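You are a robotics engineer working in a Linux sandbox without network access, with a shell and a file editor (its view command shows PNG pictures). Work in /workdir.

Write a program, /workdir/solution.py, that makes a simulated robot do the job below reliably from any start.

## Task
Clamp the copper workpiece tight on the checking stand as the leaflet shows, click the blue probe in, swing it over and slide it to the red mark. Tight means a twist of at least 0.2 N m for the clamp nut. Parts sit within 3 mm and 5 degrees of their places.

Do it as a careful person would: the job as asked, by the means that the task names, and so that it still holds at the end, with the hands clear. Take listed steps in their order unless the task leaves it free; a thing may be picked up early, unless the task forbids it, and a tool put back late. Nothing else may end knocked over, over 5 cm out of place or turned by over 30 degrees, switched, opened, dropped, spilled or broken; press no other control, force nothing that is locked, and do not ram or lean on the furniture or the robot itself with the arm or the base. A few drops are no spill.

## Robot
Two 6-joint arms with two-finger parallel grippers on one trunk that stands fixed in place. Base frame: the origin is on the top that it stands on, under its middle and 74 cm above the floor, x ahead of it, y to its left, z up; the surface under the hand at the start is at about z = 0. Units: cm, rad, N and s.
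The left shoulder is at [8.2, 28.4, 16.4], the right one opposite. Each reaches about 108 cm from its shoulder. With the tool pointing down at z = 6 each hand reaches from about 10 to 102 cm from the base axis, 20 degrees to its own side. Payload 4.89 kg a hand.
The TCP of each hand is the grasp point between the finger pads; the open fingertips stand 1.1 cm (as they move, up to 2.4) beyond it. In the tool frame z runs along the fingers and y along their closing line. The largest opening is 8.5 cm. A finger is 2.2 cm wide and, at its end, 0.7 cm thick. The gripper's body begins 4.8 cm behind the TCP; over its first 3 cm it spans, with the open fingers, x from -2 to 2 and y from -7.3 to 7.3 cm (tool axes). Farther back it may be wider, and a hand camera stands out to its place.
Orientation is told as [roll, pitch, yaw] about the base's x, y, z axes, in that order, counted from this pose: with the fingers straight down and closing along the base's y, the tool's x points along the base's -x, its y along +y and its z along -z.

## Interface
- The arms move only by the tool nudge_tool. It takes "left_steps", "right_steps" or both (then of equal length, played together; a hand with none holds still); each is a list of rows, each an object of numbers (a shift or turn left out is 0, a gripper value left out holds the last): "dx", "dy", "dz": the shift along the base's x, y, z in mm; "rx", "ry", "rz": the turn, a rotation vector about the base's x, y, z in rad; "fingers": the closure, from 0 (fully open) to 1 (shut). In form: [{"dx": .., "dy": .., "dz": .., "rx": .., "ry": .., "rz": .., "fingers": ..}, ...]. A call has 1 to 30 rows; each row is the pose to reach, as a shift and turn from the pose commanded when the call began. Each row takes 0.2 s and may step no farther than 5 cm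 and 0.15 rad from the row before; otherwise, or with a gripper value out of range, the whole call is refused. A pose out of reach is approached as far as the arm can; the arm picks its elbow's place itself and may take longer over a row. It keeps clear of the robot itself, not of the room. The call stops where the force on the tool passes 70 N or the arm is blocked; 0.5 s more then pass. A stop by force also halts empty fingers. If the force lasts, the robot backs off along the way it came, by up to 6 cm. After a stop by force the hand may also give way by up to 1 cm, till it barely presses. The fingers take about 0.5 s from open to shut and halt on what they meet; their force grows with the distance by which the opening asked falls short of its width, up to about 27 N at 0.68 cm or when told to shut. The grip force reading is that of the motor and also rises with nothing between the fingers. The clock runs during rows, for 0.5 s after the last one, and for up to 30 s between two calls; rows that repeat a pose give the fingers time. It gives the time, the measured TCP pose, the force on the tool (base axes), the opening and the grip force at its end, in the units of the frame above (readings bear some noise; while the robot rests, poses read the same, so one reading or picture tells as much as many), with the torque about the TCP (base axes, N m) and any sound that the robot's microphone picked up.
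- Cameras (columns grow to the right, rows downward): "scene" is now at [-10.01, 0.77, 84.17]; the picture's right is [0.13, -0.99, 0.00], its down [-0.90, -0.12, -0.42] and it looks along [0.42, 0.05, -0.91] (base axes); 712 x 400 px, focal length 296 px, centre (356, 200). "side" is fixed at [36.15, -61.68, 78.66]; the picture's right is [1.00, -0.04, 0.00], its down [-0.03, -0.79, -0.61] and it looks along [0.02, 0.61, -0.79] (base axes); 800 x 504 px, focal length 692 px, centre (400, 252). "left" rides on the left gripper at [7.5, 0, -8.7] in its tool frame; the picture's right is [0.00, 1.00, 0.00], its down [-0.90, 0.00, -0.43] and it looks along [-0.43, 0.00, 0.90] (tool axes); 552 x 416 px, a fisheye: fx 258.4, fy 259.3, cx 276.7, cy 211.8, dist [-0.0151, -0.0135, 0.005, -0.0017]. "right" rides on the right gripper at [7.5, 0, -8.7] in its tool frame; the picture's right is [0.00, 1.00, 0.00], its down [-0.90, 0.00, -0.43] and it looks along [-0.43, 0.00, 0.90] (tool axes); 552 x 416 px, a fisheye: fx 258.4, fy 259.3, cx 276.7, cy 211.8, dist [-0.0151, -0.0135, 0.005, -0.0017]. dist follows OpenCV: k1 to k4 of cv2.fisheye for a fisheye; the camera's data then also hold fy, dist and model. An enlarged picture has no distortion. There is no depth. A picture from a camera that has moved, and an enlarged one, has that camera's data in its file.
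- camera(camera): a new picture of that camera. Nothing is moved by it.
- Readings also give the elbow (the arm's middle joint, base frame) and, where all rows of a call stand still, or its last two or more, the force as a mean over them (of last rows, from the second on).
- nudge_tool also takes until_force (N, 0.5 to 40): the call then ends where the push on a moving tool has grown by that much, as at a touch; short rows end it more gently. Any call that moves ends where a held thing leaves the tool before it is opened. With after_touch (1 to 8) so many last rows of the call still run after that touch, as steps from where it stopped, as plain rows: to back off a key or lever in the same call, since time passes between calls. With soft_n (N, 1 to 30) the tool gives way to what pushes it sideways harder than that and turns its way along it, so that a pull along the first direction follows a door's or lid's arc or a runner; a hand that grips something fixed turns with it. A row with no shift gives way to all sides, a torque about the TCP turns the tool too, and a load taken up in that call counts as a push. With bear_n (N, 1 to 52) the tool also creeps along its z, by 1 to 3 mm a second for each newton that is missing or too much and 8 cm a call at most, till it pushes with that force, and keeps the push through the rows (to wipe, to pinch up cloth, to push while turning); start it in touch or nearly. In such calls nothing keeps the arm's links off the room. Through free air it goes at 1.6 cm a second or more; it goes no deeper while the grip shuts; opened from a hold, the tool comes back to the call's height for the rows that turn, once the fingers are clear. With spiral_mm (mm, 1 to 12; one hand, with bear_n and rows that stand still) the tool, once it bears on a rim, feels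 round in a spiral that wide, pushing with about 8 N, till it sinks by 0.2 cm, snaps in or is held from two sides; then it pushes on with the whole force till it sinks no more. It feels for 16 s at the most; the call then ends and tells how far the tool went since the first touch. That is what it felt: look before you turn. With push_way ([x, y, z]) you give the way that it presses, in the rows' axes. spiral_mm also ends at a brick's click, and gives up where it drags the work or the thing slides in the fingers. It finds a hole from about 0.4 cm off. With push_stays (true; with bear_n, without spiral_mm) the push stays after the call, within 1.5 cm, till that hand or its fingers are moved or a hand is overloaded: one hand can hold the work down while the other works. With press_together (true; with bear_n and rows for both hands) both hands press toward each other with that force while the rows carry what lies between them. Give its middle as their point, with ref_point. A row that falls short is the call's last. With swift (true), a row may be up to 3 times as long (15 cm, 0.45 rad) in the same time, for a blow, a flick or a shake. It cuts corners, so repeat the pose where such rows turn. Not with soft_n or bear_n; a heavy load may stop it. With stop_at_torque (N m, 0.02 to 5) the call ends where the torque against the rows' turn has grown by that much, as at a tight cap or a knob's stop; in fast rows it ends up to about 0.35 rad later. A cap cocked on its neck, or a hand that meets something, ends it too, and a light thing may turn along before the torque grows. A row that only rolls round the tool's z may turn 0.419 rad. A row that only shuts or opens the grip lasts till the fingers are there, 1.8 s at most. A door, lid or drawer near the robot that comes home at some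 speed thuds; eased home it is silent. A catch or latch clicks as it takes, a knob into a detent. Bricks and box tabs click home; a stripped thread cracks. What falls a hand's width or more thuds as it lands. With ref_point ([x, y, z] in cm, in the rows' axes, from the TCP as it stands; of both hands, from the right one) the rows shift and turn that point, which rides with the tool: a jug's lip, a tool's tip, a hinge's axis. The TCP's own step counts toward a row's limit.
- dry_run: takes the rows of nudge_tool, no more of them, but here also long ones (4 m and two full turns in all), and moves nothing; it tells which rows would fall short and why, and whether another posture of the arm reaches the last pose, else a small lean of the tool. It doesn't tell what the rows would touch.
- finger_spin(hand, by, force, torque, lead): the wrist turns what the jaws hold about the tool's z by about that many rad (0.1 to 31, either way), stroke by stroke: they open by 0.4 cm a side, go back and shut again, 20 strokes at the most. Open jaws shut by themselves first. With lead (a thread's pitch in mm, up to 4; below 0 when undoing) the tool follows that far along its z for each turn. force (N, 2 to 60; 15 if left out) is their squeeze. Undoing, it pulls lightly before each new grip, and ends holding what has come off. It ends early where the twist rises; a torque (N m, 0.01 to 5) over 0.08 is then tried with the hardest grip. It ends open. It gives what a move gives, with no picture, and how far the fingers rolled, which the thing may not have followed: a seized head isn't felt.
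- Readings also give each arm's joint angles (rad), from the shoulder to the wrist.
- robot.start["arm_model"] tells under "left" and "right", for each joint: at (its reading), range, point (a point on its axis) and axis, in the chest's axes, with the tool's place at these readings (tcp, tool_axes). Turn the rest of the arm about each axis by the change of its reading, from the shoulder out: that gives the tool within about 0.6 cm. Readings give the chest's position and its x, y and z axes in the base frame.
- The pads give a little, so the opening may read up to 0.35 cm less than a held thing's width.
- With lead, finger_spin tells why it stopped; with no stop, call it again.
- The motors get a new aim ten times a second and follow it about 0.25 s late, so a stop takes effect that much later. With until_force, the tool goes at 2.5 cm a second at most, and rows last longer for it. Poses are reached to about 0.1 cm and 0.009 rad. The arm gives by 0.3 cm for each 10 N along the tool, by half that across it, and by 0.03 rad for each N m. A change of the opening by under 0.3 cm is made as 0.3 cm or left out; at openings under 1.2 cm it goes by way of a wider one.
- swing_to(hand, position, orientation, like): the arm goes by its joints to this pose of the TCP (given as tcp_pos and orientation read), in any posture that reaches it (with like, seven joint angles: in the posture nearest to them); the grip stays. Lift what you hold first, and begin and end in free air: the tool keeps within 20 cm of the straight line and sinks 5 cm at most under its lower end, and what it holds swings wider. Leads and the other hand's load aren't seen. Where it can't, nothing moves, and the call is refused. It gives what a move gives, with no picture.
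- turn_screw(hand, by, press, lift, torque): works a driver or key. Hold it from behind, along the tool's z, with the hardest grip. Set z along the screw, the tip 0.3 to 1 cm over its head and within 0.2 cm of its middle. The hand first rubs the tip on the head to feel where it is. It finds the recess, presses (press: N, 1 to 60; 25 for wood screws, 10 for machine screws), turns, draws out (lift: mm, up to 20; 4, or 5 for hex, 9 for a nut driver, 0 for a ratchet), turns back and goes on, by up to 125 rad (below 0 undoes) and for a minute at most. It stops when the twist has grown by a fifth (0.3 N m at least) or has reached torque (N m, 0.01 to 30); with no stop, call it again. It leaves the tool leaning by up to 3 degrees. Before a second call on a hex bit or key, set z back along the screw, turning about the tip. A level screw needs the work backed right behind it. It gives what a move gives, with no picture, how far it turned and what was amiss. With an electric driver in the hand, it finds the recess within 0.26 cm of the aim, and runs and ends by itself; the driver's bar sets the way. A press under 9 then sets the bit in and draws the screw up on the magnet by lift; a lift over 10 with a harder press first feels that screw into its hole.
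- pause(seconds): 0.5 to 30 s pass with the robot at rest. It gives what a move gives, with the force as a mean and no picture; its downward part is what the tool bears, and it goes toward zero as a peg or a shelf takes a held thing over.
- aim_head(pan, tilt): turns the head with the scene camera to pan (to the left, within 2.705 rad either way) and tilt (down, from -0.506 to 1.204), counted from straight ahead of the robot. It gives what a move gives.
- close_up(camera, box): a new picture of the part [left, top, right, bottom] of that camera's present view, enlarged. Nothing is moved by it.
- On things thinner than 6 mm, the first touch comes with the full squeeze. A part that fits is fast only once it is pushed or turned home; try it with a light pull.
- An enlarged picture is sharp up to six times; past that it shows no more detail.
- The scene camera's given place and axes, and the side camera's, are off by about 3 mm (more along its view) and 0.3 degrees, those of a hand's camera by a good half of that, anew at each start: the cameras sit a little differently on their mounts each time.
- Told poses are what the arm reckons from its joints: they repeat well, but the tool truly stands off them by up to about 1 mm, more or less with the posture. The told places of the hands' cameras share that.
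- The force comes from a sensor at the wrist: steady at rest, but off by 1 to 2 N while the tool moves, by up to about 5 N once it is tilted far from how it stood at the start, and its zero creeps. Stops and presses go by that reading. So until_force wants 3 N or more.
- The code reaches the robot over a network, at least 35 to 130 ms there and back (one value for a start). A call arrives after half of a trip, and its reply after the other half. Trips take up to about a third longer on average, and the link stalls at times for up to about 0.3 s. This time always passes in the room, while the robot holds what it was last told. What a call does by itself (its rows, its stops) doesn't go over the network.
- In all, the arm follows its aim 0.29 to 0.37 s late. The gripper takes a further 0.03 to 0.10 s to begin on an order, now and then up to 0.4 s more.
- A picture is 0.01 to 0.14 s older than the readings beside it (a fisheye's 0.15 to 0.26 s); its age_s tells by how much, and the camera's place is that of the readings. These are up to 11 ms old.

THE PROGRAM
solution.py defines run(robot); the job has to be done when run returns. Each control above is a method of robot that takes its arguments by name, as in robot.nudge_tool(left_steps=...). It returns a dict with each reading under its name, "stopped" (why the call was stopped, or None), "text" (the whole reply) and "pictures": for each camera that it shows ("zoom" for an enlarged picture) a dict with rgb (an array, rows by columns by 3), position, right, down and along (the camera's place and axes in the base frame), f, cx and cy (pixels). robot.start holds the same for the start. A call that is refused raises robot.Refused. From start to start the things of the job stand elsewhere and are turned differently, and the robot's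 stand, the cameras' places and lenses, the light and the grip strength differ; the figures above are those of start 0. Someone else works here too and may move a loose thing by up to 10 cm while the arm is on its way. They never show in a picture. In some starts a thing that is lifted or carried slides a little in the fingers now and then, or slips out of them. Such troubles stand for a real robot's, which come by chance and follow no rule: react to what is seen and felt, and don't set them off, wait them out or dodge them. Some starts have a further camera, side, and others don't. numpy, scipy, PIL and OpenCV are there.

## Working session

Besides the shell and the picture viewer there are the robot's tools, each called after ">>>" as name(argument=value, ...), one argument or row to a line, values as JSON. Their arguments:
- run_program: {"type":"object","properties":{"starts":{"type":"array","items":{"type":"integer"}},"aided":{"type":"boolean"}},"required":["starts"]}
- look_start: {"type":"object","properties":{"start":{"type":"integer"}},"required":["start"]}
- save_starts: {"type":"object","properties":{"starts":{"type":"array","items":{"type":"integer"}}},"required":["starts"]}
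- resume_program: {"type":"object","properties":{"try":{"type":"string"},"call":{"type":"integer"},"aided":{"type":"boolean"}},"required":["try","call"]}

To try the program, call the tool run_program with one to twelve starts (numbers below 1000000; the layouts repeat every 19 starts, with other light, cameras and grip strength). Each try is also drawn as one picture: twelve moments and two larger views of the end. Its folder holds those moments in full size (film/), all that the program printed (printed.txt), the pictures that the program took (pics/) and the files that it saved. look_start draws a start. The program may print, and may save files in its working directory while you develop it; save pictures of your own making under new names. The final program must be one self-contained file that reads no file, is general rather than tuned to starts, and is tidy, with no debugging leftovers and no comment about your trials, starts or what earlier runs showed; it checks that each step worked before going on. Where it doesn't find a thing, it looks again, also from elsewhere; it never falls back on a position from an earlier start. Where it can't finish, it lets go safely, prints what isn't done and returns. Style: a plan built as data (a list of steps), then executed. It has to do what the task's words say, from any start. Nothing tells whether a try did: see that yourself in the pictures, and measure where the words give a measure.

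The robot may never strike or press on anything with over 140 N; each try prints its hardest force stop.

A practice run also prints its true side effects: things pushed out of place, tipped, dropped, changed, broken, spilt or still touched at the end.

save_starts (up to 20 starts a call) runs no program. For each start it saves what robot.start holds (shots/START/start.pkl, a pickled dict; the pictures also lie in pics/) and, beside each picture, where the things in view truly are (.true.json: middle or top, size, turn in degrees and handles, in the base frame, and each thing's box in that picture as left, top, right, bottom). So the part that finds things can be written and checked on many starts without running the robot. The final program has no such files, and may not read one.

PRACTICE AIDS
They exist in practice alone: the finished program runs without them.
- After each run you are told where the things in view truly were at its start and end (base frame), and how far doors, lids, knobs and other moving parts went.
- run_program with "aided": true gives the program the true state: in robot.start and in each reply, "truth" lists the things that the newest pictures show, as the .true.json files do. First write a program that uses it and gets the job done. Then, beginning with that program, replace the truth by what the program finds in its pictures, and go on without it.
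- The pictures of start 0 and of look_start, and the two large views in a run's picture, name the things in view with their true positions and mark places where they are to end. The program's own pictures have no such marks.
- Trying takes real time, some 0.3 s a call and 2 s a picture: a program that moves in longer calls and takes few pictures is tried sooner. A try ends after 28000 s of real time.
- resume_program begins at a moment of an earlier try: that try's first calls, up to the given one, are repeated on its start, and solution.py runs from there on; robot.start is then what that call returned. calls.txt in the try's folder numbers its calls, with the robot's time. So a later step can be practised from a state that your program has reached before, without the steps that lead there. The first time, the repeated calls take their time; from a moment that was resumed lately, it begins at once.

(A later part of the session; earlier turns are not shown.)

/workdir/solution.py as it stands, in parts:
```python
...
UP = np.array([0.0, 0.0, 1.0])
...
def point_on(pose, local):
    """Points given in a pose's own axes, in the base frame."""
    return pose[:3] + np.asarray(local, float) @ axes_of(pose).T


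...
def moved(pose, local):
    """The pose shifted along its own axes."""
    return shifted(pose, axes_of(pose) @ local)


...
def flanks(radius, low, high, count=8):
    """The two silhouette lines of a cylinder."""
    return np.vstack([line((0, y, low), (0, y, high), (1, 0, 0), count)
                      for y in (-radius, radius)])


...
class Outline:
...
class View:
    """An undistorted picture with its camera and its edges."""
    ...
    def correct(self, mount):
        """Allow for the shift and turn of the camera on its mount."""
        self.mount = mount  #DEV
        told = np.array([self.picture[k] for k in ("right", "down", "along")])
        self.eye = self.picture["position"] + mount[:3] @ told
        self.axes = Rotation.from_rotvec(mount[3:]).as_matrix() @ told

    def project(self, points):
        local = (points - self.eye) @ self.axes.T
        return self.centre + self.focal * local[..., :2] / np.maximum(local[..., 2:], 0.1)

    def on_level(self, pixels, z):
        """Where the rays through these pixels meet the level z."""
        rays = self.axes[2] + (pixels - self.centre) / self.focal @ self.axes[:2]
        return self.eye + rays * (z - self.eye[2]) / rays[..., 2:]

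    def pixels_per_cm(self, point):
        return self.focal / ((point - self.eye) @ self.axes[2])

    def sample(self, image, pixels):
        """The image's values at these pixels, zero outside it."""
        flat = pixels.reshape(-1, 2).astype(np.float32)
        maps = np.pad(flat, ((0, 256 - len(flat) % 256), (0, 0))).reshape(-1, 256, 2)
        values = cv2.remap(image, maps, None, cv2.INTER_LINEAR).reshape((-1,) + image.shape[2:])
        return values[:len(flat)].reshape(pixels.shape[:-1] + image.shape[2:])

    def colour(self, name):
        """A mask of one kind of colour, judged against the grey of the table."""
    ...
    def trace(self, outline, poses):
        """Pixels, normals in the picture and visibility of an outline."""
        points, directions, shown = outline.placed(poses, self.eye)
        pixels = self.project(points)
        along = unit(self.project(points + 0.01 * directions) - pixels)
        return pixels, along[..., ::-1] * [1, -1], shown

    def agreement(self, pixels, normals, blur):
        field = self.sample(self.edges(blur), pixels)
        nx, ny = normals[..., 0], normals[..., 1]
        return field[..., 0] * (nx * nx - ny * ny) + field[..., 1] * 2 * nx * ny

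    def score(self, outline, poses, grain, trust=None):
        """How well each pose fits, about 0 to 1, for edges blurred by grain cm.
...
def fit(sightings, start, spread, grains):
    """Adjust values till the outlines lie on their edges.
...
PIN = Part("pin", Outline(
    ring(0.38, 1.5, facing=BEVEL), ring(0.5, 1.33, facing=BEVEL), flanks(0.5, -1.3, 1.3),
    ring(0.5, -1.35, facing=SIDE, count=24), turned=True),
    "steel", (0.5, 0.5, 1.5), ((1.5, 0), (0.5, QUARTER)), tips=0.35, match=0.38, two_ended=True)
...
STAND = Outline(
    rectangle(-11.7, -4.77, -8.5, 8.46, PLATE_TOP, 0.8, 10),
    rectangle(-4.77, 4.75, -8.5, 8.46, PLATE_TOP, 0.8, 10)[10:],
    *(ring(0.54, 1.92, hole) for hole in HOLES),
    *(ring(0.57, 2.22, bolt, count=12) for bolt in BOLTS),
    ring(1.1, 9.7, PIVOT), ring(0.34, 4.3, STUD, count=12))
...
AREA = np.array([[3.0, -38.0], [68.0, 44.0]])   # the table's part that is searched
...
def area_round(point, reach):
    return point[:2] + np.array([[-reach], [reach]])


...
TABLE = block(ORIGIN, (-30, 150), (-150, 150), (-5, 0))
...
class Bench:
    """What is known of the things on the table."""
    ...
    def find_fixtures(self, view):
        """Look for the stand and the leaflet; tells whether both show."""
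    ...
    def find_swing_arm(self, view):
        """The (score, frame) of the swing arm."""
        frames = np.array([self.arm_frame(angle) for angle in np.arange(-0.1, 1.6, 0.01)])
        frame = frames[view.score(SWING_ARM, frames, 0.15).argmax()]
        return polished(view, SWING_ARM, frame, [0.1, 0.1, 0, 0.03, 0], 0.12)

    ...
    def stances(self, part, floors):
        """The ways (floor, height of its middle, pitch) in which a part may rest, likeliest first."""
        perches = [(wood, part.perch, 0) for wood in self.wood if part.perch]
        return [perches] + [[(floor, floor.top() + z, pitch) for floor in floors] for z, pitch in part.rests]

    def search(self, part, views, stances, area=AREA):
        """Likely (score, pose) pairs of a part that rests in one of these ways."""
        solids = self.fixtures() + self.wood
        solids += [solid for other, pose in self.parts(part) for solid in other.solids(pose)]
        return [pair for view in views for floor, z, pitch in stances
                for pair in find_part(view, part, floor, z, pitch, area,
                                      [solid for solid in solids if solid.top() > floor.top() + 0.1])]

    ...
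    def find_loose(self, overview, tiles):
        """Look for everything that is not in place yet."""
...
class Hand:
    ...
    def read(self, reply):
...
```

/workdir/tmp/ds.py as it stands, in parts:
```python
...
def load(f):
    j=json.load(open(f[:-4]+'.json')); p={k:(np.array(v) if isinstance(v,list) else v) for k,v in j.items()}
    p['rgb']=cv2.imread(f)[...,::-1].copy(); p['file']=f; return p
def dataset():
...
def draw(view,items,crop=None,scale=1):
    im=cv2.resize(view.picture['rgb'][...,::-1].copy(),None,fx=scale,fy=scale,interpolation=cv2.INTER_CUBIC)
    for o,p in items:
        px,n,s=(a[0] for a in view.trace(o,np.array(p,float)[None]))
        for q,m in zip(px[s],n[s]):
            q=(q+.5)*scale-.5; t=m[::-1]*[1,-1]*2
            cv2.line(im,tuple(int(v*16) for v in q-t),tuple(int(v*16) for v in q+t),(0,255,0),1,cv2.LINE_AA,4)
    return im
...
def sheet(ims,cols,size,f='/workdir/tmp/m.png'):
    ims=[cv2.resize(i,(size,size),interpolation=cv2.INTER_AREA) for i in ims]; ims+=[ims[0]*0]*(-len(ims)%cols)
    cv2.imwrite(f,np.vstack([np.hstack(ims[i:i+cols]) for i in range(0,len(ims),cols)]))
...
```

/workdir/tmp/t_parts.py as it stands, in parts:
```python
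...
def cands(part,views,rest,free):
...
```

View /workdir/tmp/m.png

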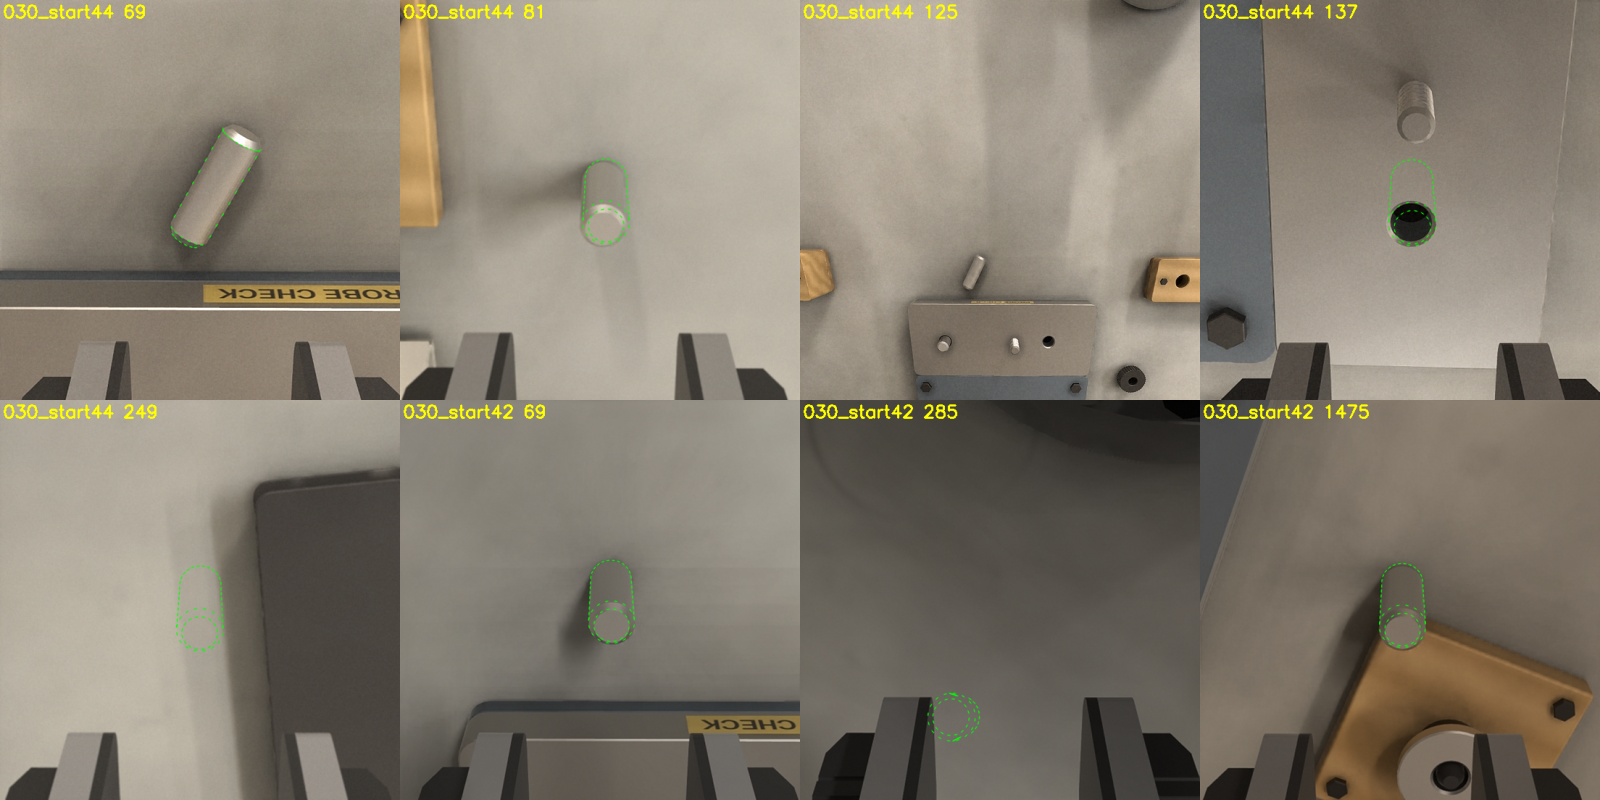

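```bash
cd /workdir; cat tmp/t_bench.py; cat tmp/collect.py | head -60
```

```text
import sys; sys.path[:0]=['/workdir','/workdir/tmp']
from solution import *; from ds import *
import time,pickle
np.set_printoptions(suppress=True,linewidth=200,precision=2)
names={PIN:'locating pin',WORKPIECE:'copper test workpiece',WASHER:'clamp washer',NUT:'clamp nut',PROBE:'gauging probe'}
M=pickle.load(open('tmp/mounts.pkl','rb')); B={}
for s in dataset():
    t0=time.time(); b=Bench(); o=View(s['over']); b.find_fixtures(o)
    st=moved(M[s['n'],'right'][:5],(8.25,.5,0))
    def sight(m): o.correct(m); return [(o,STAND,st)]
    m=fit(sight,np.zeros(6),[.3,.3,.5,.005,.005,.005],(.35,.2,.15)); o.correct(m)
    b.find_fixtures(o); e=b.stand-st; b.stand=st
    sc,fr,tr=b.find_swing_arm(o); b.swing=fr[3]-st[3]
    b.find_loose(o,[View(p,m) for p in s['tiles']]); B[s['n']]=b
    out='%d %.0fs sw %.2f %.0f %.1f wood %d'%(s['n'],time.time()-t0,sc,np.degrees(b.swing),tr,len(b.wood))
    for part,C in b.loose.items():
        T=[np.array(t['centre']) for t in s['truth'] if t['name']==names[part]]
        def d(p): return min(np.linalg.norm(p[:2]-t[:2]) for t in T)
        out+=' | %s '%part.name[:3]+' '.join('%.2f%s%s'%(sc,'L'*int(p[4]>0),'*%.1f'%d(p) if d(p)<1.2 else '') for sc,p in C)
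    print(out)
    if s['n']==19: print([(w.pose,w.half) for w in b.wood])
def run(robot):
    import json
    b=Bot(robot); log=[]
    def note(tag,**k): log.append(dict(tag=tag,clock=b.last['clock'],**k))
    truth={}
    def keep(r):
        for t in r.get('truth',[]): truth.setdefault((t['name'],round(t['centre'][0]),round(t['centre'][1])),t)
    keep(robot.start)
    for h in('left','right'):
        p,R=b.pose(h); b.move(h,[p[0],p[1],max(p[2],42)])
    for h,s in(('left',1),('right',-1)): b.move(h,[48,s*26,44],Rm(0))
    robot.aim_head(pan=0,tilt=1.1); b.wait()
    r=robot.camera(camera='scene'); keep(r); c=r['pictures']['scene']
    def proj(P):
        v=np.array(P,float)-c['position']; z=v@c['along']
        return np.stack([c['cx']+c['f']*(v@c['right'])/z,c['cy']+c['f']*(v@c['down'])/z],-1)
    def tile(x0,x1,y0,y1,z1=0):
        q=proj([[x,y,z] for x in(x0,x1) for y in(y0,y1) for z in (0,z1)])
        lo=np.maximum(q.min(0),0); hi=np.minimum(q.max(0),[712,400])
        r=robot.close_up(camera='scene',box=[int(v) for v in(*lo,*hi)]); keep(r)
    tile(2,72,-45,50,12)
    for x0,x1 in((2,26),(22,47),(43,70)):
        for y0,y1 in((-38,5),(0,44)): tile(x0,x1,y0,y1,3)
    T=list(truth.values())
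    pv=[t for t in T if t['name']=='clamp washer'][0]['centre']; S=np.array([pv[0]-1.5-5.25,pv[1]-20.4+5,2])
    b.move('right',[45,-50,38]); b.move('left',[45,50,38])
    for h,s in(('left',1),('right',-1)):
        b.move(h,[S[0]-2,S[1]+s*3,34],Rm(0))
        for yaw,z in((0,26),(1.5,17),(0,17),(-1.5,17)):
            b.move(h,[S[0]-2,S[1],z],Rm(yaw)); b.wait(); b.zoom(h,S,11)
        b.move(h,[S[0],S[1],22],Rm(0))
        if h=='right':
            b.move(h,[S[0]+3,S[1]-12,22],Rm(0)); b.wait(); b.zoom(h,[S[0]+3,S[1]-12,9],9)
        b.width(h,4)
        for t in T:
            if t['name'] not in('locating pin','copper test workpiece','clamp washer','clamp nut','gauging probe'): continue
            P=np.array(t['centre'])
            if (P[1]>-3)!=(h=='left') or P[0]>48: continue
            z={'gauging probe':20,'copper test workpiece':13}.get(t['name'],12)
            if np.hypot(P[0]-S[0]-4,P[1]-S[1]+10)<14 or np.hypot(P[0]-S[0]+10.75,P[1]-S[1]+18)<12: z=max(z,17)
            b.move(h,[*b.pose(h)[0][:2],22])
            rows=[b.rows(h,[*P[:2],zz],Rm(0),step=400,rstep=4)[0] for zz in(22,z)]
            if 'every row' not in robot.dry_run(**{h+'_steps':rows})['text']: continue
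            b.move(h,[*P[:2],22]); b.move(h,[*P[:2],z],Rm(0)); b.wait()
            b.zoom(h,P+[0,0,3*(t['name']=='gauging probe')],8 if t['name']=='copper test workpiece' else 4.5)
        b.move(h,[*b.pose(h)[0][:2],24]); b.move(h,[35,s*10,36]); b.move(h,[45,s*50,38],Rm(0),fingers=0)
    json.dump(T,open('truth.json','w'),default=lambda a:np.asarray(a).tolist())
```

```bash
cd /workdir; cat > tmp/cands.py <<'E'
import sys; sys.path[:0]=['/workdir','/workdir/tmp']
from solution import *; from ds import *
import time,pickle,multiprocessing as mp
M=pickle.load(open('tmp/mounts.pkl','rb'))
def work(s):
    cv2.setNumThreads(1)
    b=Bench(); o=View(s['over']); b.find_fixtures(o)
    st=moved(M[s['n'],'right'][:5],(8.25,.5,0))
    def sight(m): o.correct(m); return [(o,STAND,st)]
    m=fit(sight,np.zeros(6),[.3,.3,.5,.005,.005,.005],(.35,.2,.15)); o.correct(m)
    b.find_fixtures(o); b.stand=st
    b.swing=b.find_swing_arm(o)[1][3]-st[3]
    tiles=[View(p,m) for p in s['tiles']]
    b.find_loose(o,tiles)
    out=[]
    views=[('head',v,AREA,[TABLE]) for v in tiles]
    for h in ('left','right'):
        for kind,L in (('mid',s['cal'][h][:2]),('near',s['parts'][h])):
            for p in L:
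                v=View(p,M[s['n'],h][5:]); c=v.on_level(np.array(p['rgb'].shape[1::-1])/2,1.5)
                views.append((kind,v,area_round(c,13 if kind=='mid' else 4),b.floors()))
    T=[np.array(t['centre']) for t in s['truth'] if t['name']=='locating pin']
    for kind,v,area,floors in views:
        for sc,p in b.search(PIN,[v],sum(b.stances(PIN,floors),[]),area):
            d=min(np.linalg.norm(p[:3]-t) for t in T)
            out.append(dict(n=s['n'],kind=kind,file=v.picture['file'],mount=v.mount,pose=p,score=sc,d=d))
    return s['n'],b,m,out
if __name__=='__main__':
    with mp.Pool(2) as P: R=P.map(work,list(dataset()),1)
    pickle.dump([c for r in R for c in r[3]],open('tmp/cands.pkl','wb'))
    pickle.dump({r[0]:(r[1].stand,r[1].leaflet,r[1].swing,r[2]) for r in R},open('tmp/benches.pkl','wb'))
E
export OMP_NUM_THREADS=1 OPENBLAS_NUM_THREADS=1; time python3 tmp/cands.py
```

```text
real	8m28.091s
user	15m43.794s
sys	0m6.760s
```

```bash
cd /workdir; cat > tmp/cands2.py <<'E'
import sys; sys.path[:0]=['/workdir','/workdir/tmp']
from solution import *; from ds import *
import pickle
C=pickle.load(open('tmp/cands.pkl','rb'))
V={}
for c in sorted(C,key=lambda c:c['file']):
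    if c['file'] not in V: V={c['file']:View(load(c['file']),c['mount'])}
    v=V[c['file']]; c['agree']={}
    for g in (0.08,0.05):
        px,nm,sh=v.trace(PIN.outline,c['pose'][None]); c['agree'][g]=v.agreement(px,nm,g*v.pixels_per_cm(c['pose'][:3]))[0]
    c['shown']=sh[0]; c['normals']=nm[0]; c['ppc']=v.pixels_per_cm(c['pose'][:3])
    r=int(2.6*c['ppc']); q=v.project(c['pose'][:3]).astype(int)
    im=np.pad(draw(v,[]),((300,300),(300,300),(0,0)))
    c['crop']=cv2.resize(im[max(0,q[1]+300-r):q[1]+300+r,max(0,q[0]+300-r):q[0]+300+r],(130,130),interpolation=cv2.INTER_CUBIC) if r<280 and (q>0).all() and (q<v.rgb.shape[1::-1]).all() else np.zeros((130,130,3),np.uint8)
pickle.dump(C,open('tmp/cands2.pkl','wb'))
E
python3 tmp/cands2.py; cat > tmp/cands3.py <<'E'
import sys; sys.path[:0]=['/workdir','/workdir/tmp']
import numpy as np,pickle,cv2
from ds import *
np.set_printoptions(suppress=True,linewidth=200,precision=2)
C=pickle.load(open('tmp/cands2.pkl','rb'))
G=[slice(0,16),slice(16,32),slice(32,40),slice(40,48),slice(48,72)]
def groups(c,g=0.08): return np.array([c['agree'][g][s][c['shown'][s]].mean() if c['shown'][s].any() else np.nan for s in G])
ims=[]
for kind in ('head','mid','near'):
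    K=[c for c in C if c['kind']==kind]
    def best(L):
        out=[]
        for c in sorted(L,key=lambda c:-c['score']):
            if not any(o['n']==c['n'] and (kind=='head' or o['file']==c['file']) and np.linalg.norm(o['pose'][:2]-c['pose'][:2])<1.5 for o in out): out.append(c)
        return out
    B=best(K); T=[c for c in B if c['d']<1.3]; F=[c for c in B if c['d']>=1.3]
    print(kind,len(T),len(F),'ppc',np.median([c['ppc'] for c in K]))
    for tag,L in (('T',T[::-1][:12]),('F',F[:12])):
        for c in L:
            print(tag,c['n'],'%.2f d%.1f'%(c['score'],min(c['d'],99)),c['pose'][[0,1,2,4]].round(1),groups(c))
            im=c['crop'].copy(); cv2.putText(im,'%s %d %.2f'%(tag,c['n'],c['score']),(2,12),0,.45,(0,255,255)); ims.append(im)
        ims+=[ims[0]*0]*(12-len(L))
sheet(ims,12,130)
E
python3 tmp/cands3.py
```

```text
head 27 434 ppc 15.192495501481023
T 27 0.42 d0.1 [ 37.2 -22.3   1.5   0. ] [-0.02  0.38  0.66  0.32  0.97]
T 23 0.45 d0.2 [41.   7.6  1.5  0. ] [0.54 0.67 0.54 1.2  0.81]
T 28 0.45 d0.0 [ 29.5 -20.8   1.5   0. ] [0.2  0.6  0.19 0.32 0.83]
T 35 0.45 d0.2 [49.4 -6.7  1.5  0. ] [0.68 0.75 0.57 0.15 0.66]
T 25 0.46 d1.0 [ 22.1 -12.8   1.5   0. ] [ 0.49  0.39  0.76  0.97 -0.01]
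T 30 0.47 d0.2 [24.8 12.5  1.5  0. ] [0.7  0.51 1.18 1.25 0.42]
T 27 0.51 d0.3 [56.5 18.5  1.5  0. ] [0.46 0.37 0.69 0.8  0.46]
T 25 0.51 d0.3 [41.4 12.   1.5  0. ] [0.25 0.44 0.88 0.33 0.82]
T 29 0.57 d0.1 [16.8 -8.7  1.5  0. ] [0.38 0.61 0.45 0.32 1.03]
T 26 0.57 d0.2 [44.  16.3  1.5  0. ] [0.72 0.51 0.78 0.2  0.58]
T 37 0.62 d0.2 [ 13.9 -17.9   1.5   0. ] [0.25 0.58 0.52 0.86 1.06]
T 37 0.62 d0.1 [42.8 18.9  1.5  0. ] [0.88 0.59 0.75 0.01 0.63]
F 34 0.57 d17.8 [64.2 22.4  0.5  1.6] [1.11 1.11 1.03 1.26 0.03]
F 25 0.51 d25.1 [64.4 22.2  0.5  1.6] [0.53 0.53 1.25 1.14 0.01]
F 21 0.47 d23.6 [ 14.5 -35.1   0.5   1.6] [0.63 0.3  0.23 0.23 1.35]
F 26 0.45 d58.2 [ 14.7 -35.3   0.5   1.6] [0.64 0.43 0.16 0.05 1.36]
F 37 0.44 d21.6 [22.4  2.1  1.5  0. ] [0.31 0.32 1.16 0.66 0.15]
F 30 0.44 d46.9 [ 15.2 -36.2   0.5   1.6] [0.46 0.57 0.22 0.17 1.23]
F 35 0.42 d45.3 [ 14.9 -35.7   0.5   1.6] [ 0.57  0.48  0.17 -0.02  1.31]
F 34 0.41 d53.9 [ 14.6 -35.3   0.5   1.6] [0.22 0.64 0.14 0.04 1.38]
F 37 0.39 d21.2 [60.1 31.3  0.5  1.6] [0.79 0.47 0.41 0.8  0.4 ]
F 34 0.39 d18.6 [60.  31.3  0.5  1.6] [0.9  0.32 0.38 0.8  0.42]
F 19 0.38 d21.9 [ 14.7 -35.2   0.5   1.6] [0.57 0.28 0.15 0.02 1.3 ]
F 23 0.38 d50.1 [ 3.2 40.6  0.5  1.6] [ 0.63  0.74 -0.25 -0.16  1.34]
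mid 29 694 ppc 21.05121910011195
T 21 0.14 d0.8 [ 29.8 -16.1   1.5   0. ] [ 0.35  0.27 -0.12  0.05 -0.06]
T 21 0.18 d1.1 [ 29.3 -15.6   1.5   0. ] [ 0.33  0.25 -0.18  0.15  0.17]
T 23 0.23 d0.1 [41.1  7.7  1.5  0. ] [0.23 0.01 0.08 0.89 0.62]
T 25 0.24 d0.2 [ 21.9 -12.7   0.5   1.6] [0.67 0.17 1.02 0.33 0.01]
T 27 0.27 d0.2 [ 37.2 -22.2   1.5   0. ] [0.01 0.08 0.98 0.   0.57]
T 25 0.29 d0.3 [ 22.  -12.8   0.5   1.6] [ 0.56  0.37  1.11  0.42 -0.01]
T 27 0.30 d0.3 [ 37.1 -22.2   1.5   0. ] [0.07 0.15 1.05 0.13 0.43]
T 32 0.30 d0.2 [37.5 -3.2  1.5  0. ] [ 0.38  0.49  0.57  0.51 -0.01]
T 35 0.30 d0.1 [49.4 -6.6  1.5  0. ] [0.32 0.48 0.4  0.67 0.42]
T 28 0.32 d0.0 [ 29.5 -20.8   1.5   0. ] [0.67 0.27 0.1  0.06 0.23]
T 27 0.32 d0.3 [ 37.1 -22.1   1.5   0. ] [-0.    0.07  0.94  0.11  0.82]
T 32 0.33 d0.2 [37.5 -3.2  1.5  0. ] [ 0.57  0.61  0.57  0.33 -0.28]
F 21 0.83 d7.5 [ 33.2 -10.6   3.5   0. ] [0.64 1.21 1.07 1.11 0.09]
F 30 0.72 d8.1 [32.5 -1.1  3.5  0. ] [ 0.65  1.24  0.74  0.86 -0.  ]
F 29 0.71 d16.3 [32.6 -1.   3.5  0. ] [0.67 1.18 0.69 0.95 0.  ]
F 35 0.71 d17.9 [32.6 -1.   3.5  0. ] [0.57 1.25 0.79 0.91 0.01]
F 27 0.71 d17.1 [32.7 -6.   3.5  0. ] [0.66 1.21 0.66 0.9  0.  ]
F 25 0.71 d9.0 [27.6 -6.1  3.5  0. ] [0.64 1.21 0.74 0.86 0.  ]
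F 28 0.71 d9.8 [32.7 -6.   3.5  0. ] [ 0.59  1.25  0.74  0.93 -0.02]
F 29 0.71 d16.3 [32.6 -1.   3.5  0. ] [ 0.65  1.22  0.65  0.92 -0.  ]
F 21 0.70 d12.7 [32.6 -1.1  3.5  0. ] [ 0.64  1.22  0.7   0.84 -0.  ]
F 21 0.70 d12.7 [32.6 -1.1  3.5  0. ] [ 0.65  1.23  0.67  0.87 -0.03]
F 35 0.70 d17.9 [32.5 -1.2  3.5  0. ] [ 0.59  1.23  0.76  0.85 -0.01]
F 20 0.70 d10.6 [32.5 -6.1  3.5  0. ] [0.54 1.24 0.76 0.89 0.01]
near 29 469 ppc 54.71255790723308
T 32 0.24 d0.1 [ 23.3 -18.2   1.5   0. ] [ 0.57  0.69  0.17  0.07 -0.13]
T 23 0.38 d0.1 [41.1  7.7  1.5  0. ] [0.23 0.86 1.19 0.36 0.26]
T 25 0.41 d0.2 [ 22.  -12.7   0.5   1.6] [ 0.29  0.89  1.23  0.88 -0.12]
T 23 0.42 d0.1 [41.1  7.7  1.5  0. ] [0.67 0.62 0.98 0.7  0.4 ]
T 32 0.44 d0.1 [37.7 -3.   1.5  0. ] [ 0.65  0.71  0.59  0.43 -0.29]
T 30 0.45 d0.2 [24.8 12.6  1.5  0. ] [0.53 0.57 1.31 1.36 0.4 ]
T 30 0.46 d0.2 [34.1  6.7  1.5  0. ] [0.32 0.33 0.6  0.6  0.66]
T 21 0.48 d0.0 [ 29.3 -16.7   1.5   0. ] [0.16 0.66 0.42 0.82 0.49]
T 34 0.53 d0.1 [47.  18.   1.5  0. ] [0.58 0.88 0.22 0.68 0.1 ]
T 27 0.53 d0.1 [ 37.2 -22.3   1.5   0. ] [0.11 0.89 0.53 1.13 0.22]
T 34 0.56 d0.1 [24.4 17.6  1.5  0. ] [0.86 0.61 0.26 0.69 0.21]
T 32 0.57 d0.1 [ 23.2 -18.1   1.5   0. ] [ 0.59  0.71  0.88  0.96 -0.12]
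F 35 0.61 d14.4 [ 7.5 15.4  2.7  0. ] [0.45 1.   0.68 0.86 0.02]
F 27 0.60 d35.3 [10.7  0.9  2.7  0. ] [0.92 0.6  0.81 0.26 0.18]
F 27 0.50 d1.7 [ 38.7 -23.2   1.5   0. ] [0.4  0.41 0.58 0.81 0.47]
F 34 0.47 d1.6 [46.7 19.7  1.5  0. ] [0.22 0.32 1.04 0.98 0.29]
F 28 0.46 d1.7 [ 31.  -21.7   1.5   0. ] [0.36 0.4  0.39 0.89 0.45]
F 34 0.46 d2.7 [49.  19.9  1.5  0. ] [0.16 0.27 1.04 1.1  0.29]
F 32 0.44 d1.7 [38.5 -4.6  1.5  0. ] [0.35 0.34 0.85 0.75 0.22]
F 34 0.42 d1.9 [24.4 16.1  0.5  1.6] [0.44 1.08 0.6  0.81 0.23]
F 37 0.41 d4.2 [46.9 19.8  1.5  0. ] [0.17 0.17 1.09 0.85 0.31]
F 34 0.41 d4.5 [50.9 20.2  0.5  1.6] [-0.11 -0.12  1.28  1.1   0.19]
F 28 0.41 d20.5 [24.4 14.2  1.5  0. ] [0.19 0.22 0.91 0.96 0.25]
F 34 0.41 d1.9 [47.3 16.5  0.5  1.6] [0.46 1.   0.54 0.72 0.31]
```

View /workdir/tmp/m.png

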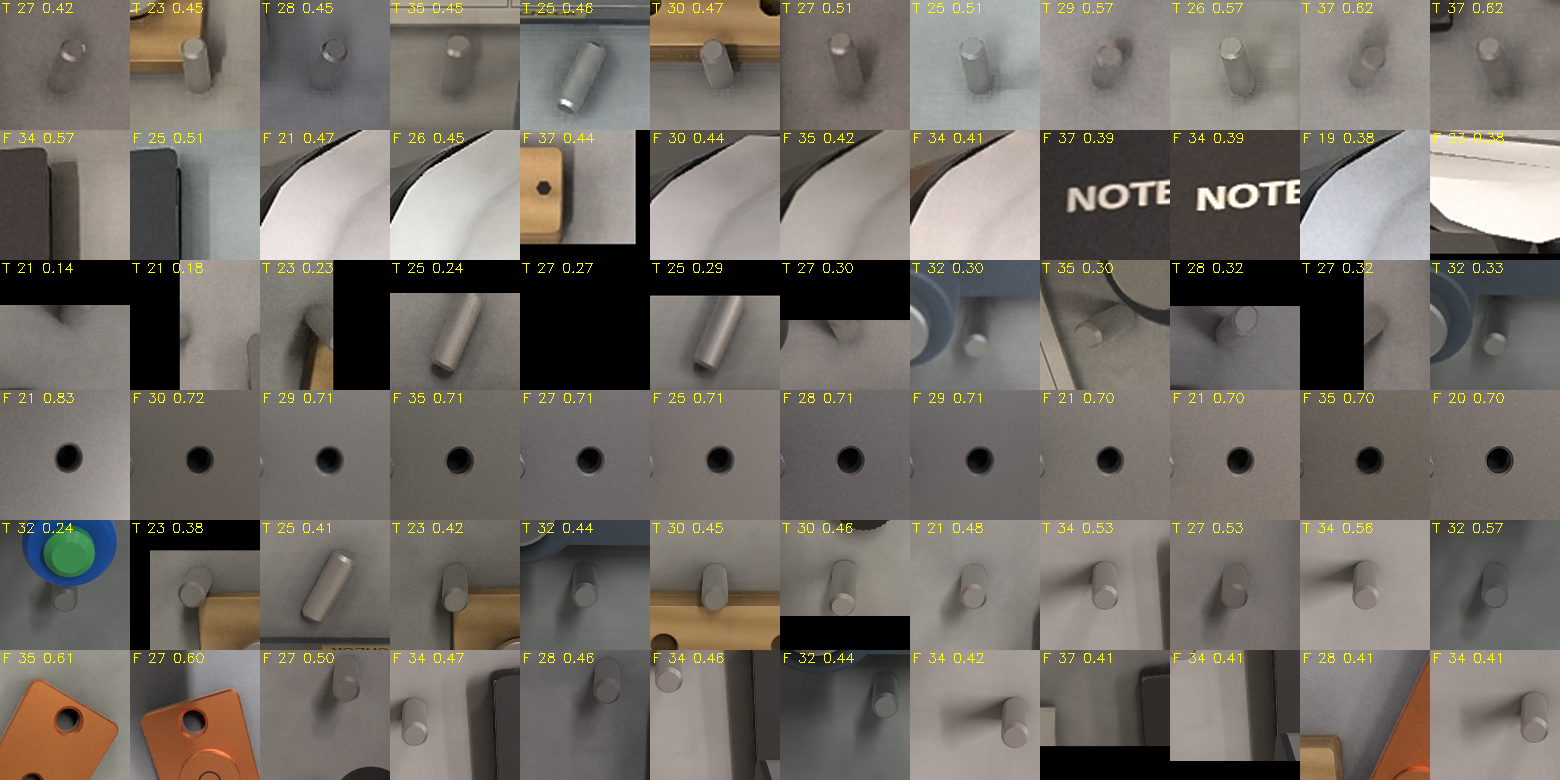

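```bash
cd /workdir; cat > tmp/cands2.py <<'E'
import sys; sys.path[:0]=['/workdir','/workdir/tmp']
from solution import *; from ds import *
import pickle
C=pickle.load(open('tmp/cands2.pkl','rb'))
V={}
EXT=Outline(flanks(0.5,2.5,4.5,6),flanks(0.5,-4.5,-2.5,6),turned=True)
OUT=Outline(flanks(0.85,-1.3,1.3,6),turned=True)
for c in sorted(C,key=lambda c:c['file']):
    if c['file'] not in V:
        V={c['file']:View(load(c['file']),c['mount'])}; v=V[c['file']]; steel=v.colour('steel'); lum=cv2.blur(v.rgb.mean(2),(3,3))
    p=c['pose']; ppc=c['ppc']
    for k,o in (('ext',EXT),('out',OUT)):
        px,nm,sh=v.trace(o,p[None]); c[k]=v.agreement(px,nm,0.08*ppc)[0]
    axis=v.project(point_on(p,np.outer(np.linspace(-1.2,1.5,7),UP)))
    c['steel']=v.sample(steel,axis); c['lum']=v.sample(lum,axis)
    a=np.arange(16)*np.pi/8; rim=v.project(p[:3])+1.9*ppc*np.stack([np.cos(a),np.sin(a)],1)
    c['rim']=v.sample(lum,rim); c['rimsteel']=v.sample(steel,rim)
    px=v.trace(PIN.outline,p[None])[0][0]; c['inside']=((px>0)&(px<v.rgb.shape[1::-1])).all()
pickle.dump(C,open('tmp/cands2.pkl','wb'))
E
python3 tmp/cands2.py; cat > tmp/cands3.py <<'E'
import sys; sys.path[:0]=['/workdir','/workdir/tmp']
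import numpy as np,pickle,cv2
from ds import *
np.set_printoptions(suppress=True,linewidth=200,precision=2)
C=pickle.load(open('tmp/cands2.pkl','rb'))
G=[slice(0,16),slice(16,32),slice(32,40),slice(40,48),slice(48,72)]
def groups(c,g=0.08): return np.array([c['agree'][g][s][c['shown'][s]].mean() if c['shown'][s].any() else 0 for s in G])
def feats(c):
    g=groups(c); ext=np.maximum(c['ext'].reshape(4,6).mean(1),0)
    rim=np.median(c['rim'][c['rim']>0]) if (c['rim']>0).any() else 1
    return dict(a=c['agree'][.08][c['shown']].mean(),fine=c['agree'][.05][c['shown']].mean(),gmin=g.min(),top=g[:2].mean(),fl=g[2:4].mean(),bot=g[4],
      e_top=ext[:2].mean(),e_bot=ext[2:].mean(),out=np.maximum(c['out'].reshape(2,6).mean(1),0).mean(),
      dark=min(c['lum'].min()/rim,0.75),steel=c['steel'].mean(),rimsteel=c['rimsteel'].mean(),lying=float(c['pose'][4]>0))
for c in C: c['f']=feats(c)
def ok(c): return c['inside'] and not (c['kind']=='head' and abs(c['pose'][1])>30 and c['pose'][0]<18)
C=[c for c in C if ok(c)]
def true(c): return c['d']<0.45
if __name__=='__main__':
    from scipy.optimize import minimize
    K=[c for c in C if (true(c) or c['d']>2.5) and c['f']['a']>0.2]
    names=list(K[0]['f']); X=np.array([[c['f'][k] for k in names] for c in K]); y=np.array([true(c) for c in K])*2-1.
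    print(len(K),(y>0).sum())
    def tr(cols):
        Z=X[:,cols]; w=minimize(lambda w:np.logaddexp(0,-y*(Z@w[1:]+w[0])).sum()+.003*(w[1:]**2).sum(),np.zeros(len(cols)+1)); return w.fun,w.x
    cols=[]
    for _ in range(7):
        f,w,j=min(((*tr(cols+[j]),j) for j in range(len(names)) if j not in cols),key=lambda t:t[0]); cols.append(j)
        print('%.1f'%f,[names[j] for j in cols],w)
E
python3 tmp/cands3.py
```

```text
2174 86
142.7 ['fine'] [-13.    22.02]
109.7 ['fine', 'gmin'] [-11.86  18.24   8.78]
83.5 ['fine', 'gmin', 'a'] [ -9.88  46.79   9.24 -29.4 ]
69.4 ['fine', 'gmin', 'a', 'lying'] [ -8.93  48.56   7.27 -30.5   -2.8 ]
54.7 ['fine', 'gmin', 'a', 'lying', 'dark'] [-18.44  39.55   1.46 -14.23  -5.04  10.06]
48.9 ['fine', 'gmin', 'a', 'lying', 'dark', 'rimsteel'] [-24.47  40.39   1.5  -15.95  -5.06  11.05   6.65]
44.8 ['fine', 'gmin', 'a', 'lying', 'dark', 'rimsteel', 'e_bot'] [-23.75  39.33   1.93 -15.24  -4.96  11.12   6.58  -4.7 ]
```

```bash
cd /workdir; cat > tmp/cands4.py <<'E'
import sys; sys.path[:0]=['/workdir','/workdir/tmp']
from solution import *; from ds import *
import pickle
C=pickle.load(open('tmp/cands2.pkl','rb'))
C=[c for c in C if c['agree'][.08][c['shown']].mean()>0.27]
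V={}
for c in sorted(C,key=lambda c:c['file']):
    if c['file'] not in V: V={c['file']:View(load(c['file']),c['mount'])}; v=V[c['file']]
    p=fit(lambda p:[(v,PIN.outline,p)],c['pose'],[.1,.1,0,.05*(c['pose'][4]>0),0],(.05,.035))
    c['p2']=p; c['s']={g:v.score(PIN.outline,p,g)[0] for g in (.08,.05,.035,.02)}
pickle.dump(C,open('tmp/cands4.pkl','wb'))
E
python3 tmp/cands4.py; cat > tmp/cands5.py <<'E'
import sys; sys.path[:0]=['/workdir','/workdir/tmp']
import cands3; from cands3 import *
C=[c for c in pickle.load(open('tmp/cands4.pkl','rb')) if ok(c)]
for c in C: c['f']=feats(c)
def report(name,fn):
    print(name)
    for kind in ('head','mid','near'):
        out=[]
        for c in sorted([c for c in C if c['kind']==kind],key=lambda c:-fn(c)):
            if not any(o['n']==c['n'] and (kind=='head' or o['file']==c['file']) and np.linalg.norm(o['pose'][:2]-c['pose'][:2])<1.5 for o in out): out.append(c)
        T=[c for c in out if c['d']<1.3]; F=[c for c in out if c['d']>2.5]
        print('  ',kind,len(T),'T',' '.join('%.2f%s'%(fn(c),'L'*int(c['pose'][4]>0)+'!'*int(c['d']>.45)) for c in T[::-1][:7]),'| F',' '.join('%.2f%s'%(fn(c),'L'*int(c['pose'][4]>0)) for c in F[:7]))
if __name__=='__main__':
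  for g in (.05,.035,.02):
    report('g%.3f'%g,lambda c:c['s'][g])
    report('g%.3f dark'%g,lambda c:c['s'][g]-.5*(c['steel'].min()<1))
    report('g%.3f dark ext'%g,lambda c:c['s'][g]-.5*(c['steel'].min()<1)-.3*(c['f']['e_top']+c['f']['e_bot'])/2-.1*c['f']['lying'])
E
python3 tmp/cands5.py
```

```text
g0.050
   head 27 T 0.49 0.52 0.54 0.54L 0.55 0.57 0.59 | F 0.66L 0.62L 0.62L 0.60L 0.59L 0.59L 0.59L
   mid 16 T 0.32L! 0.32L! 0.35L! 0.36L! 0.36L! 0.41L 0.47 | F 0.68 0.66 0.62 0.61 0.61 0.60 0.60
   near 29 T 0.42 0.57 0.58 0.58 0.59L 0.60 0.61 | F 0.54 0.54L 0.53L 0.52L 0.52L 0.51 0.48L
g0.050 dark
   head 27 T 0.49 0.52 0.54 0.54L 0.55 0.57 0.59 | F 0.66L 0.62L 0.62L 0.60L 0.59L 0.59L 0.59L
   mid 16 T 0.32L! 0.32L! 0.35L! 0.36L! 0.36L! 0.41L 0.47 | F 0.66 0.59L 0.55L 0.54L 0.54L 0.52L 0.52L
   near 29 T -0.08 0.57 0.58 0.58 0.59L 0.60 0.61 | F 0.54L 0.53L 0.52L 0.52L 0.46L 0.45L 0.45L
g0.050 dark ext
   head 27 T 0.44L 0.48 0.48 0.54 0.54 0.56 0.57 | F 0.52L 0.51L 0.49L 0.49L 0.48L 0.48L 0.46L
   mid 16 T 0.21L! 0.22L! 0.22L! 0.27! 0.31L 0.33 0.47 | F 0.56 0.49L 0.44L 0.42L 0.39L 0.39L 0.38L
   near 29 T -0.14 0.49L 0.56 0.56 0.57 0.57 0.58 | F 0.41 0.39 0.38L 0.37 0.35L 0.34 0.34
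g0.035
   head 27 T 0.49 0.52 0.54 0.54L 0.55 0.57 0.59 | F 0.66L 0.62L 0.62L 0.60L 0.59L 0.59L 0.59L
   mid 16 T 0.28L! 0.29L! 0.34L! 0.34L! 0.35L! 0.40L 0.51 | F 0.62 0.59L 0.56 0.56 0.55 0.55 0.55
   near 29 T 0.49 0.54L 0.56 0.63 0.63 0.64 0.66 | F 0.51 0.50 0.50L 0.48L 0.46L 0.44L 0.44L
g0.035 dark
   head 27 T 0.49 0.52 0.54 0.54L 0.55 0.57 0.59 | F 0.66L 0.62L 0.62L 0.60L 0.59L 0.59L 0.59L
   mid 16 T 0.28L! 0.29L! 0.34L! 0.34L! 0.35L! 0.40L 0.51 | F 0.59L 0.56 0.53L 0.50L 0.50L 0.50L 0.50L
   near 29 T -0.01 0.54L 0.56 0.63 0.63 0.64 0.66 | F 0.50L 0.48L 0.46L 0.44L 0.44L 0.41L 0.41
g0.035 dark ext
   head 27 T 0.44L 0.48 0.48 0.54 0.54 0.56 0.57 | F 0.52L 0.51L 0.49L 0.49L 0.48L 0.48L 0.46L
   mid 16 T 0.18L! 0.19L! 0.19L! 0.24L! 0.29L 0.32 0.51 | F 0.49L 0.46 0.42L 0.39L 0.38L 0.36L 0.35L
   near 29 T -0.07 0.44L 0.56 0.61 0.62 0.63 0.64 | F 0.39 0.34 0.32 0.32 0.31 0.31L 0.30L
g0.020
   head 27 T 0.49 0.52 0.54 0.54L 0.55 0.57 0.59 | F 0.66L 0.62L 0.62L 0.60L 0.59L 0.59L 0.59L
   mid 16 T 0.27L! 0.29L! 0.34L! 0.34L! 0.35L! 0.39L 0.51 | F 0.60 0.59L 0.55 0.54 0.54 0.53 0.53
   near 29 T 0.39L 0.47 0.52 0.58 0.58 0.60 0.63 | F 0.47 0.47L 0.44 0.41L 0.39L 0.38L 0.38L
g0.020 dark
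   head 27 T 0.49 0.52 0.54 0.54L 0.55 0.57 0.59 | F 0.66L 0.62L 0.62L 0.60L 0.59L 0.59L 0.59L
   mid 16 T 0.27L! 0.29L! 0.34L! 0.34L! 0.35L! 0.39L 0.51 | F 0.59L 0.54 0.53L 0.50L 0.50L 0.50L 0.50L
   near 29 T 0.02 0.39L 0.47 0.58 0.58 0.60 0.63 | F 0.47L 0.39L 0.38L 0.38L 0.37 0.36L 0.36L
g0.020 dark ext
   head 27 T 0.44L 0.48 0.48 0.54 0.54 0.56 0.57 | F 0.52L 0.51L 0.49L 0.49L 0.48L 0.48L 0.46L
   mid 16 T 0.17L! 0.19L! 0.19L! 0.24L! 0.28L 0.32 0.51 | F 0.49L 0.44 0.42L 0.39L 0.38L 0.36L 0.35L
   near 29 T -0.04 0.29L 0.46 0.56 0.57 0.60 0.63 | F 0.35 0.31 0.28 0.25 0.23 0.23 0.22L
```

```bash
cd /workdir; cat > tmp/x2.py <<'E'
import numpy as np
def run(robot):
    r=robot.start; h='left' if r['left_tcp_pos'][2]<10 else 'right'
    def say(tag,r):
        t=robot.camera(camera=h).get('truth',[])
        print(tag,r[h+'_tcp_pos'],r[h+'_joint angles'][6],r[h+'_grip_width'],r[h+'_grasp_force'],r[h+'_moment'],[(x['yaw']) for x in t if 'nut' in x['name']],[l for l in r['text'].split('\n') if l.startswith(('stopped','fingers','strokes','heard'))])
        return r
    def to_z(r,z):
        for _ in range(2): r=robot.nudge_tool(**{h+'_steps':[{'dz':10*(z-r[h+'_tcp_pos'][2])}]})
        return r
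    def spin(tag,by,force,torque,lead=1.25): return say(tag,robot.finger_spin(hand=h,by=by,force=force,torque=torque,lead=lead))
    say('start',r)
    r=to_z(r,6.45)
    r=spin('down .3',12,15,0.3)
    for z,f in ((6.25,15),(6.1,15),(6.1,60),(6.0,15)):
        r=to_z(r,z); r=spin('undo',-1.5,60,5,-1.25)
        r=to_z(r,z); r=spin('z%.2f f%d'%(z,f),4,f,0.3)
    r=to_z(r,6.1); r=spin('again',2,15,0.3)
    r=to_z(r,6.1); r=spin('again .22',2,15,0.22)
    r=to_z(r,6.1); r=spin('again .22 f60',2,60,0.22)
E
cp tmp/x2.py solution.py; sed -n '1690,1697p' runs/030_start42/calls.txt
```

```text
1690 678.9 s pause
1691 680.7 s nudge_tool
1692 683.1 s nudge_tool
1693 684.1 s nudge_tool
1694 735.0 s finger_spin
1695 776.6 s finger_spin
1696 832.8 s finger_spin
1697 834.4 s nudge_tool
```

>>> resume_program(
  try="029_start3",
  call=246,
  aided=true,
)

```text
start 3: the program ran to its end; ended at 648 s after 49 calls; force stops 0; side effects: none; picture: runs/032_start3/film.png
truly, at the start (base frame, cm): locating pin middle [35.7, 9.6, 1.5], turned -165.0 degrees; locating pin middle [20.5, -13.6, 1.5], turned -37.0 degrees; copper test workpiece middle [33.5, 27.7, 0.8], turned -6.0 degrees; clamp washer middle [44.5, 10.5, 2.1], turned -90.0 degrees; clamp nut middle [23.7, 3.5, 0.8], turned -105.0 degrees; gauging probe middle [27.0, -23.0, 6.6], turned -90.0 degrees; swing arm middle [42.3, -15.3, 8.0], turned to 80.0 degrees (shut 0.0, open 80.0); probe slide middle [40.9, -16.8, 7.9], slid to 0.0 (shut 0.0, open 4.2); probe leaflet middle [59.5, -5.9, 13.3], turned -91.0 degrees; notebook middle [60.0, 35.0, 0.7], turned -84.0 degrees
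truly, at the end (base frame, cm): locating pin middle [33.0, -10.3, 2.1], turned -166.0 degrees; locating pin middle [33.0, -0.7, 2.1], turned 40.0 degrees; copper test workpiece middle [33.0, -5.4, 2.8], turned -90.0 degrees; clamp washer middle [33.0, -3.8, 3.4], turned -148.0 degrees; clamp nut middle [33.0, -3.9, 4.3], turned 111.0 degrees; gauging probe middle [27.0, -23.0, 6.6], turned -90.0 degrees; swing arm middle [42.3, -15.3, 8.0], turned to 80.0 degrees (shut 0.0, open 80.0); probe slide middle [40.9, -16.8, 7.9], slid to 0.0 (shut 0.0, open 4.2); probe leaflet middle [59.5, -5.9, 13.3], turned -91.0 degrees; clogged element middle [41.0, -57.0, 2.8], turned -90.0 degrees; scrap tray middle [36.0, -45.8, 1.5], turned -90.0 degrees; new element middle [31.0, -57.0, 2.8], turned -90.0 degrees; filter leaflet middle [61.9, -72.0, 13.3], turned -90.0 degrees
truly, parts that move: swing arm turns from 0 (shut) to 80 (open) degrees: 80 at the start, 80 to 80 on the way, 80 at the end; probe slide slides from 0 (shut) to 42 (open) mm: 0 at the start, 0 to 0 on the way, 0 at the end
start [33.08, -3.87, 6.33] -2.628 3.84 0.0 [-0.02, -0.01, 0.0] [-38.0] ['fingers rolled: 12.008', 'strokes: 5']
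down .3 [33.08, -3.89, 6.32] -0.255 3.88 0.0 [-0.05, -0.06, 0.01] [117.0] ['fingers rolled: 9.896', 'strokes: 6', 'stopped: the twist at the wrist rose to the torque asked for']
undo [33.08, -3.86, 6.33] 1.241 3.88 0.0 [-0.02, -0.04, 0.02] [-158.0] ['fingers rolled: -1.501', 'strokes: 2']
z6.25 f15 [33.03, -3.84, 6.24] -0.457 3.84 0.1 [-0.07, -0.1, 0.01] [115.0] ['fingers rolled: 1.414', 'strokes: 3', 'stopped: the twist at the wrist rose to the torque asked for']
undo [33.03, -3.9, 6.15] 1.045 3.84 0.0 [-0.04, -0.07, 0.03] [-159.0] ['fingers rolled: -1.501', 'strokes: 2']
z6.10 f15 [33.06, -3.86, 6.03] -0.609 3.84 0.0 [0.03, -0.02, 0.01] [109.0] ['fingers rolled: 1.431', 'strokes: 3', 'stopped: the twist at the wrist rose to the torque asked for']
undo [32.94, -3.92, 6.19] 0.888 3.84 0.1 [-0.05, -0.06, 0.01] [178.0] ['fingers rolled: -1.501', 'strokes: 2']
z6.10 f60 [33.08, -3.91, 6.01] 1.175 3.84 0.0 [0.02, -0.04, 0.0] [109.0] ['fingers rolled: 3.491', 'strokes: 4', 'stopped: the twist at the wrist rose to the torque asked for']
undo [33.08, -3.89, 6.04] 1.625 3.84 0.1 [-0.03, -0.05, 0.02] [-169.0] ['fingers rolled: -1.501', 'strokes: 2']
z6.00 f15 [33.03, -3.89, 6.01] 0.155 3.84 0.1 [0.01, -0.06, 0.02] [110.0] ['fingers rolled: 1.414', 'strokes: 3', 'stopped: the twist at the wrist rose to the torque asked for']
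again [33.15, -3.91, 6.16] -1.845 3.84 0.0 [0.04, -0.13, 0.02] [108.0] ['fingers rolled: 2.007', 'strokes: 2']
again .22 [33.1, -3.88, 6.1] -1.873 3.84 0.1 [-0.04, -0.08, 0.01] [111.0] ['fingers rolled: 0.0', 'strokes: 2', 'stopped: the twist at the wrist rose to the torque asked for']
again .22 f60 [33.15, -3.91, 6.03] -1.892 3.84 0.1 [-0.05, -0.09, 0.03] [111.0] ['fingers rolled: 0.0', 'strokes: 2', 'stopped: the twist at the wrist rose to the torque asked for']
```

```bash
cd /workdir; python3 - <<'E'
s=open('tmp/x2.py').read()
a=s.index("    for z,f in")
s=s[:a]+'''    for z in (6.25,6.1,6.1,6.0):
        r=to_z(r,z); r=spin('undo',-1.5,60,5,-1.25)
        r=to_z(r,z); r=spin('z%.2f'%z,4,15,0.3)
    for t in (0.2,0.22,0.25,0.3,0.3):
        r=to_z(r,6.1); r=spin('again %.2f'%t,2,15,t)
    for t in (0.2,0.22,0.25,0.3,0.3):
        r=to_z(r,6.1); r=spin('again f60 %.2f'%t,2,60,t)
'''
open('tmp/x2.py','w').write(s)
E
cp tmp/x2.py solution.py
```

```text
(no output)
```

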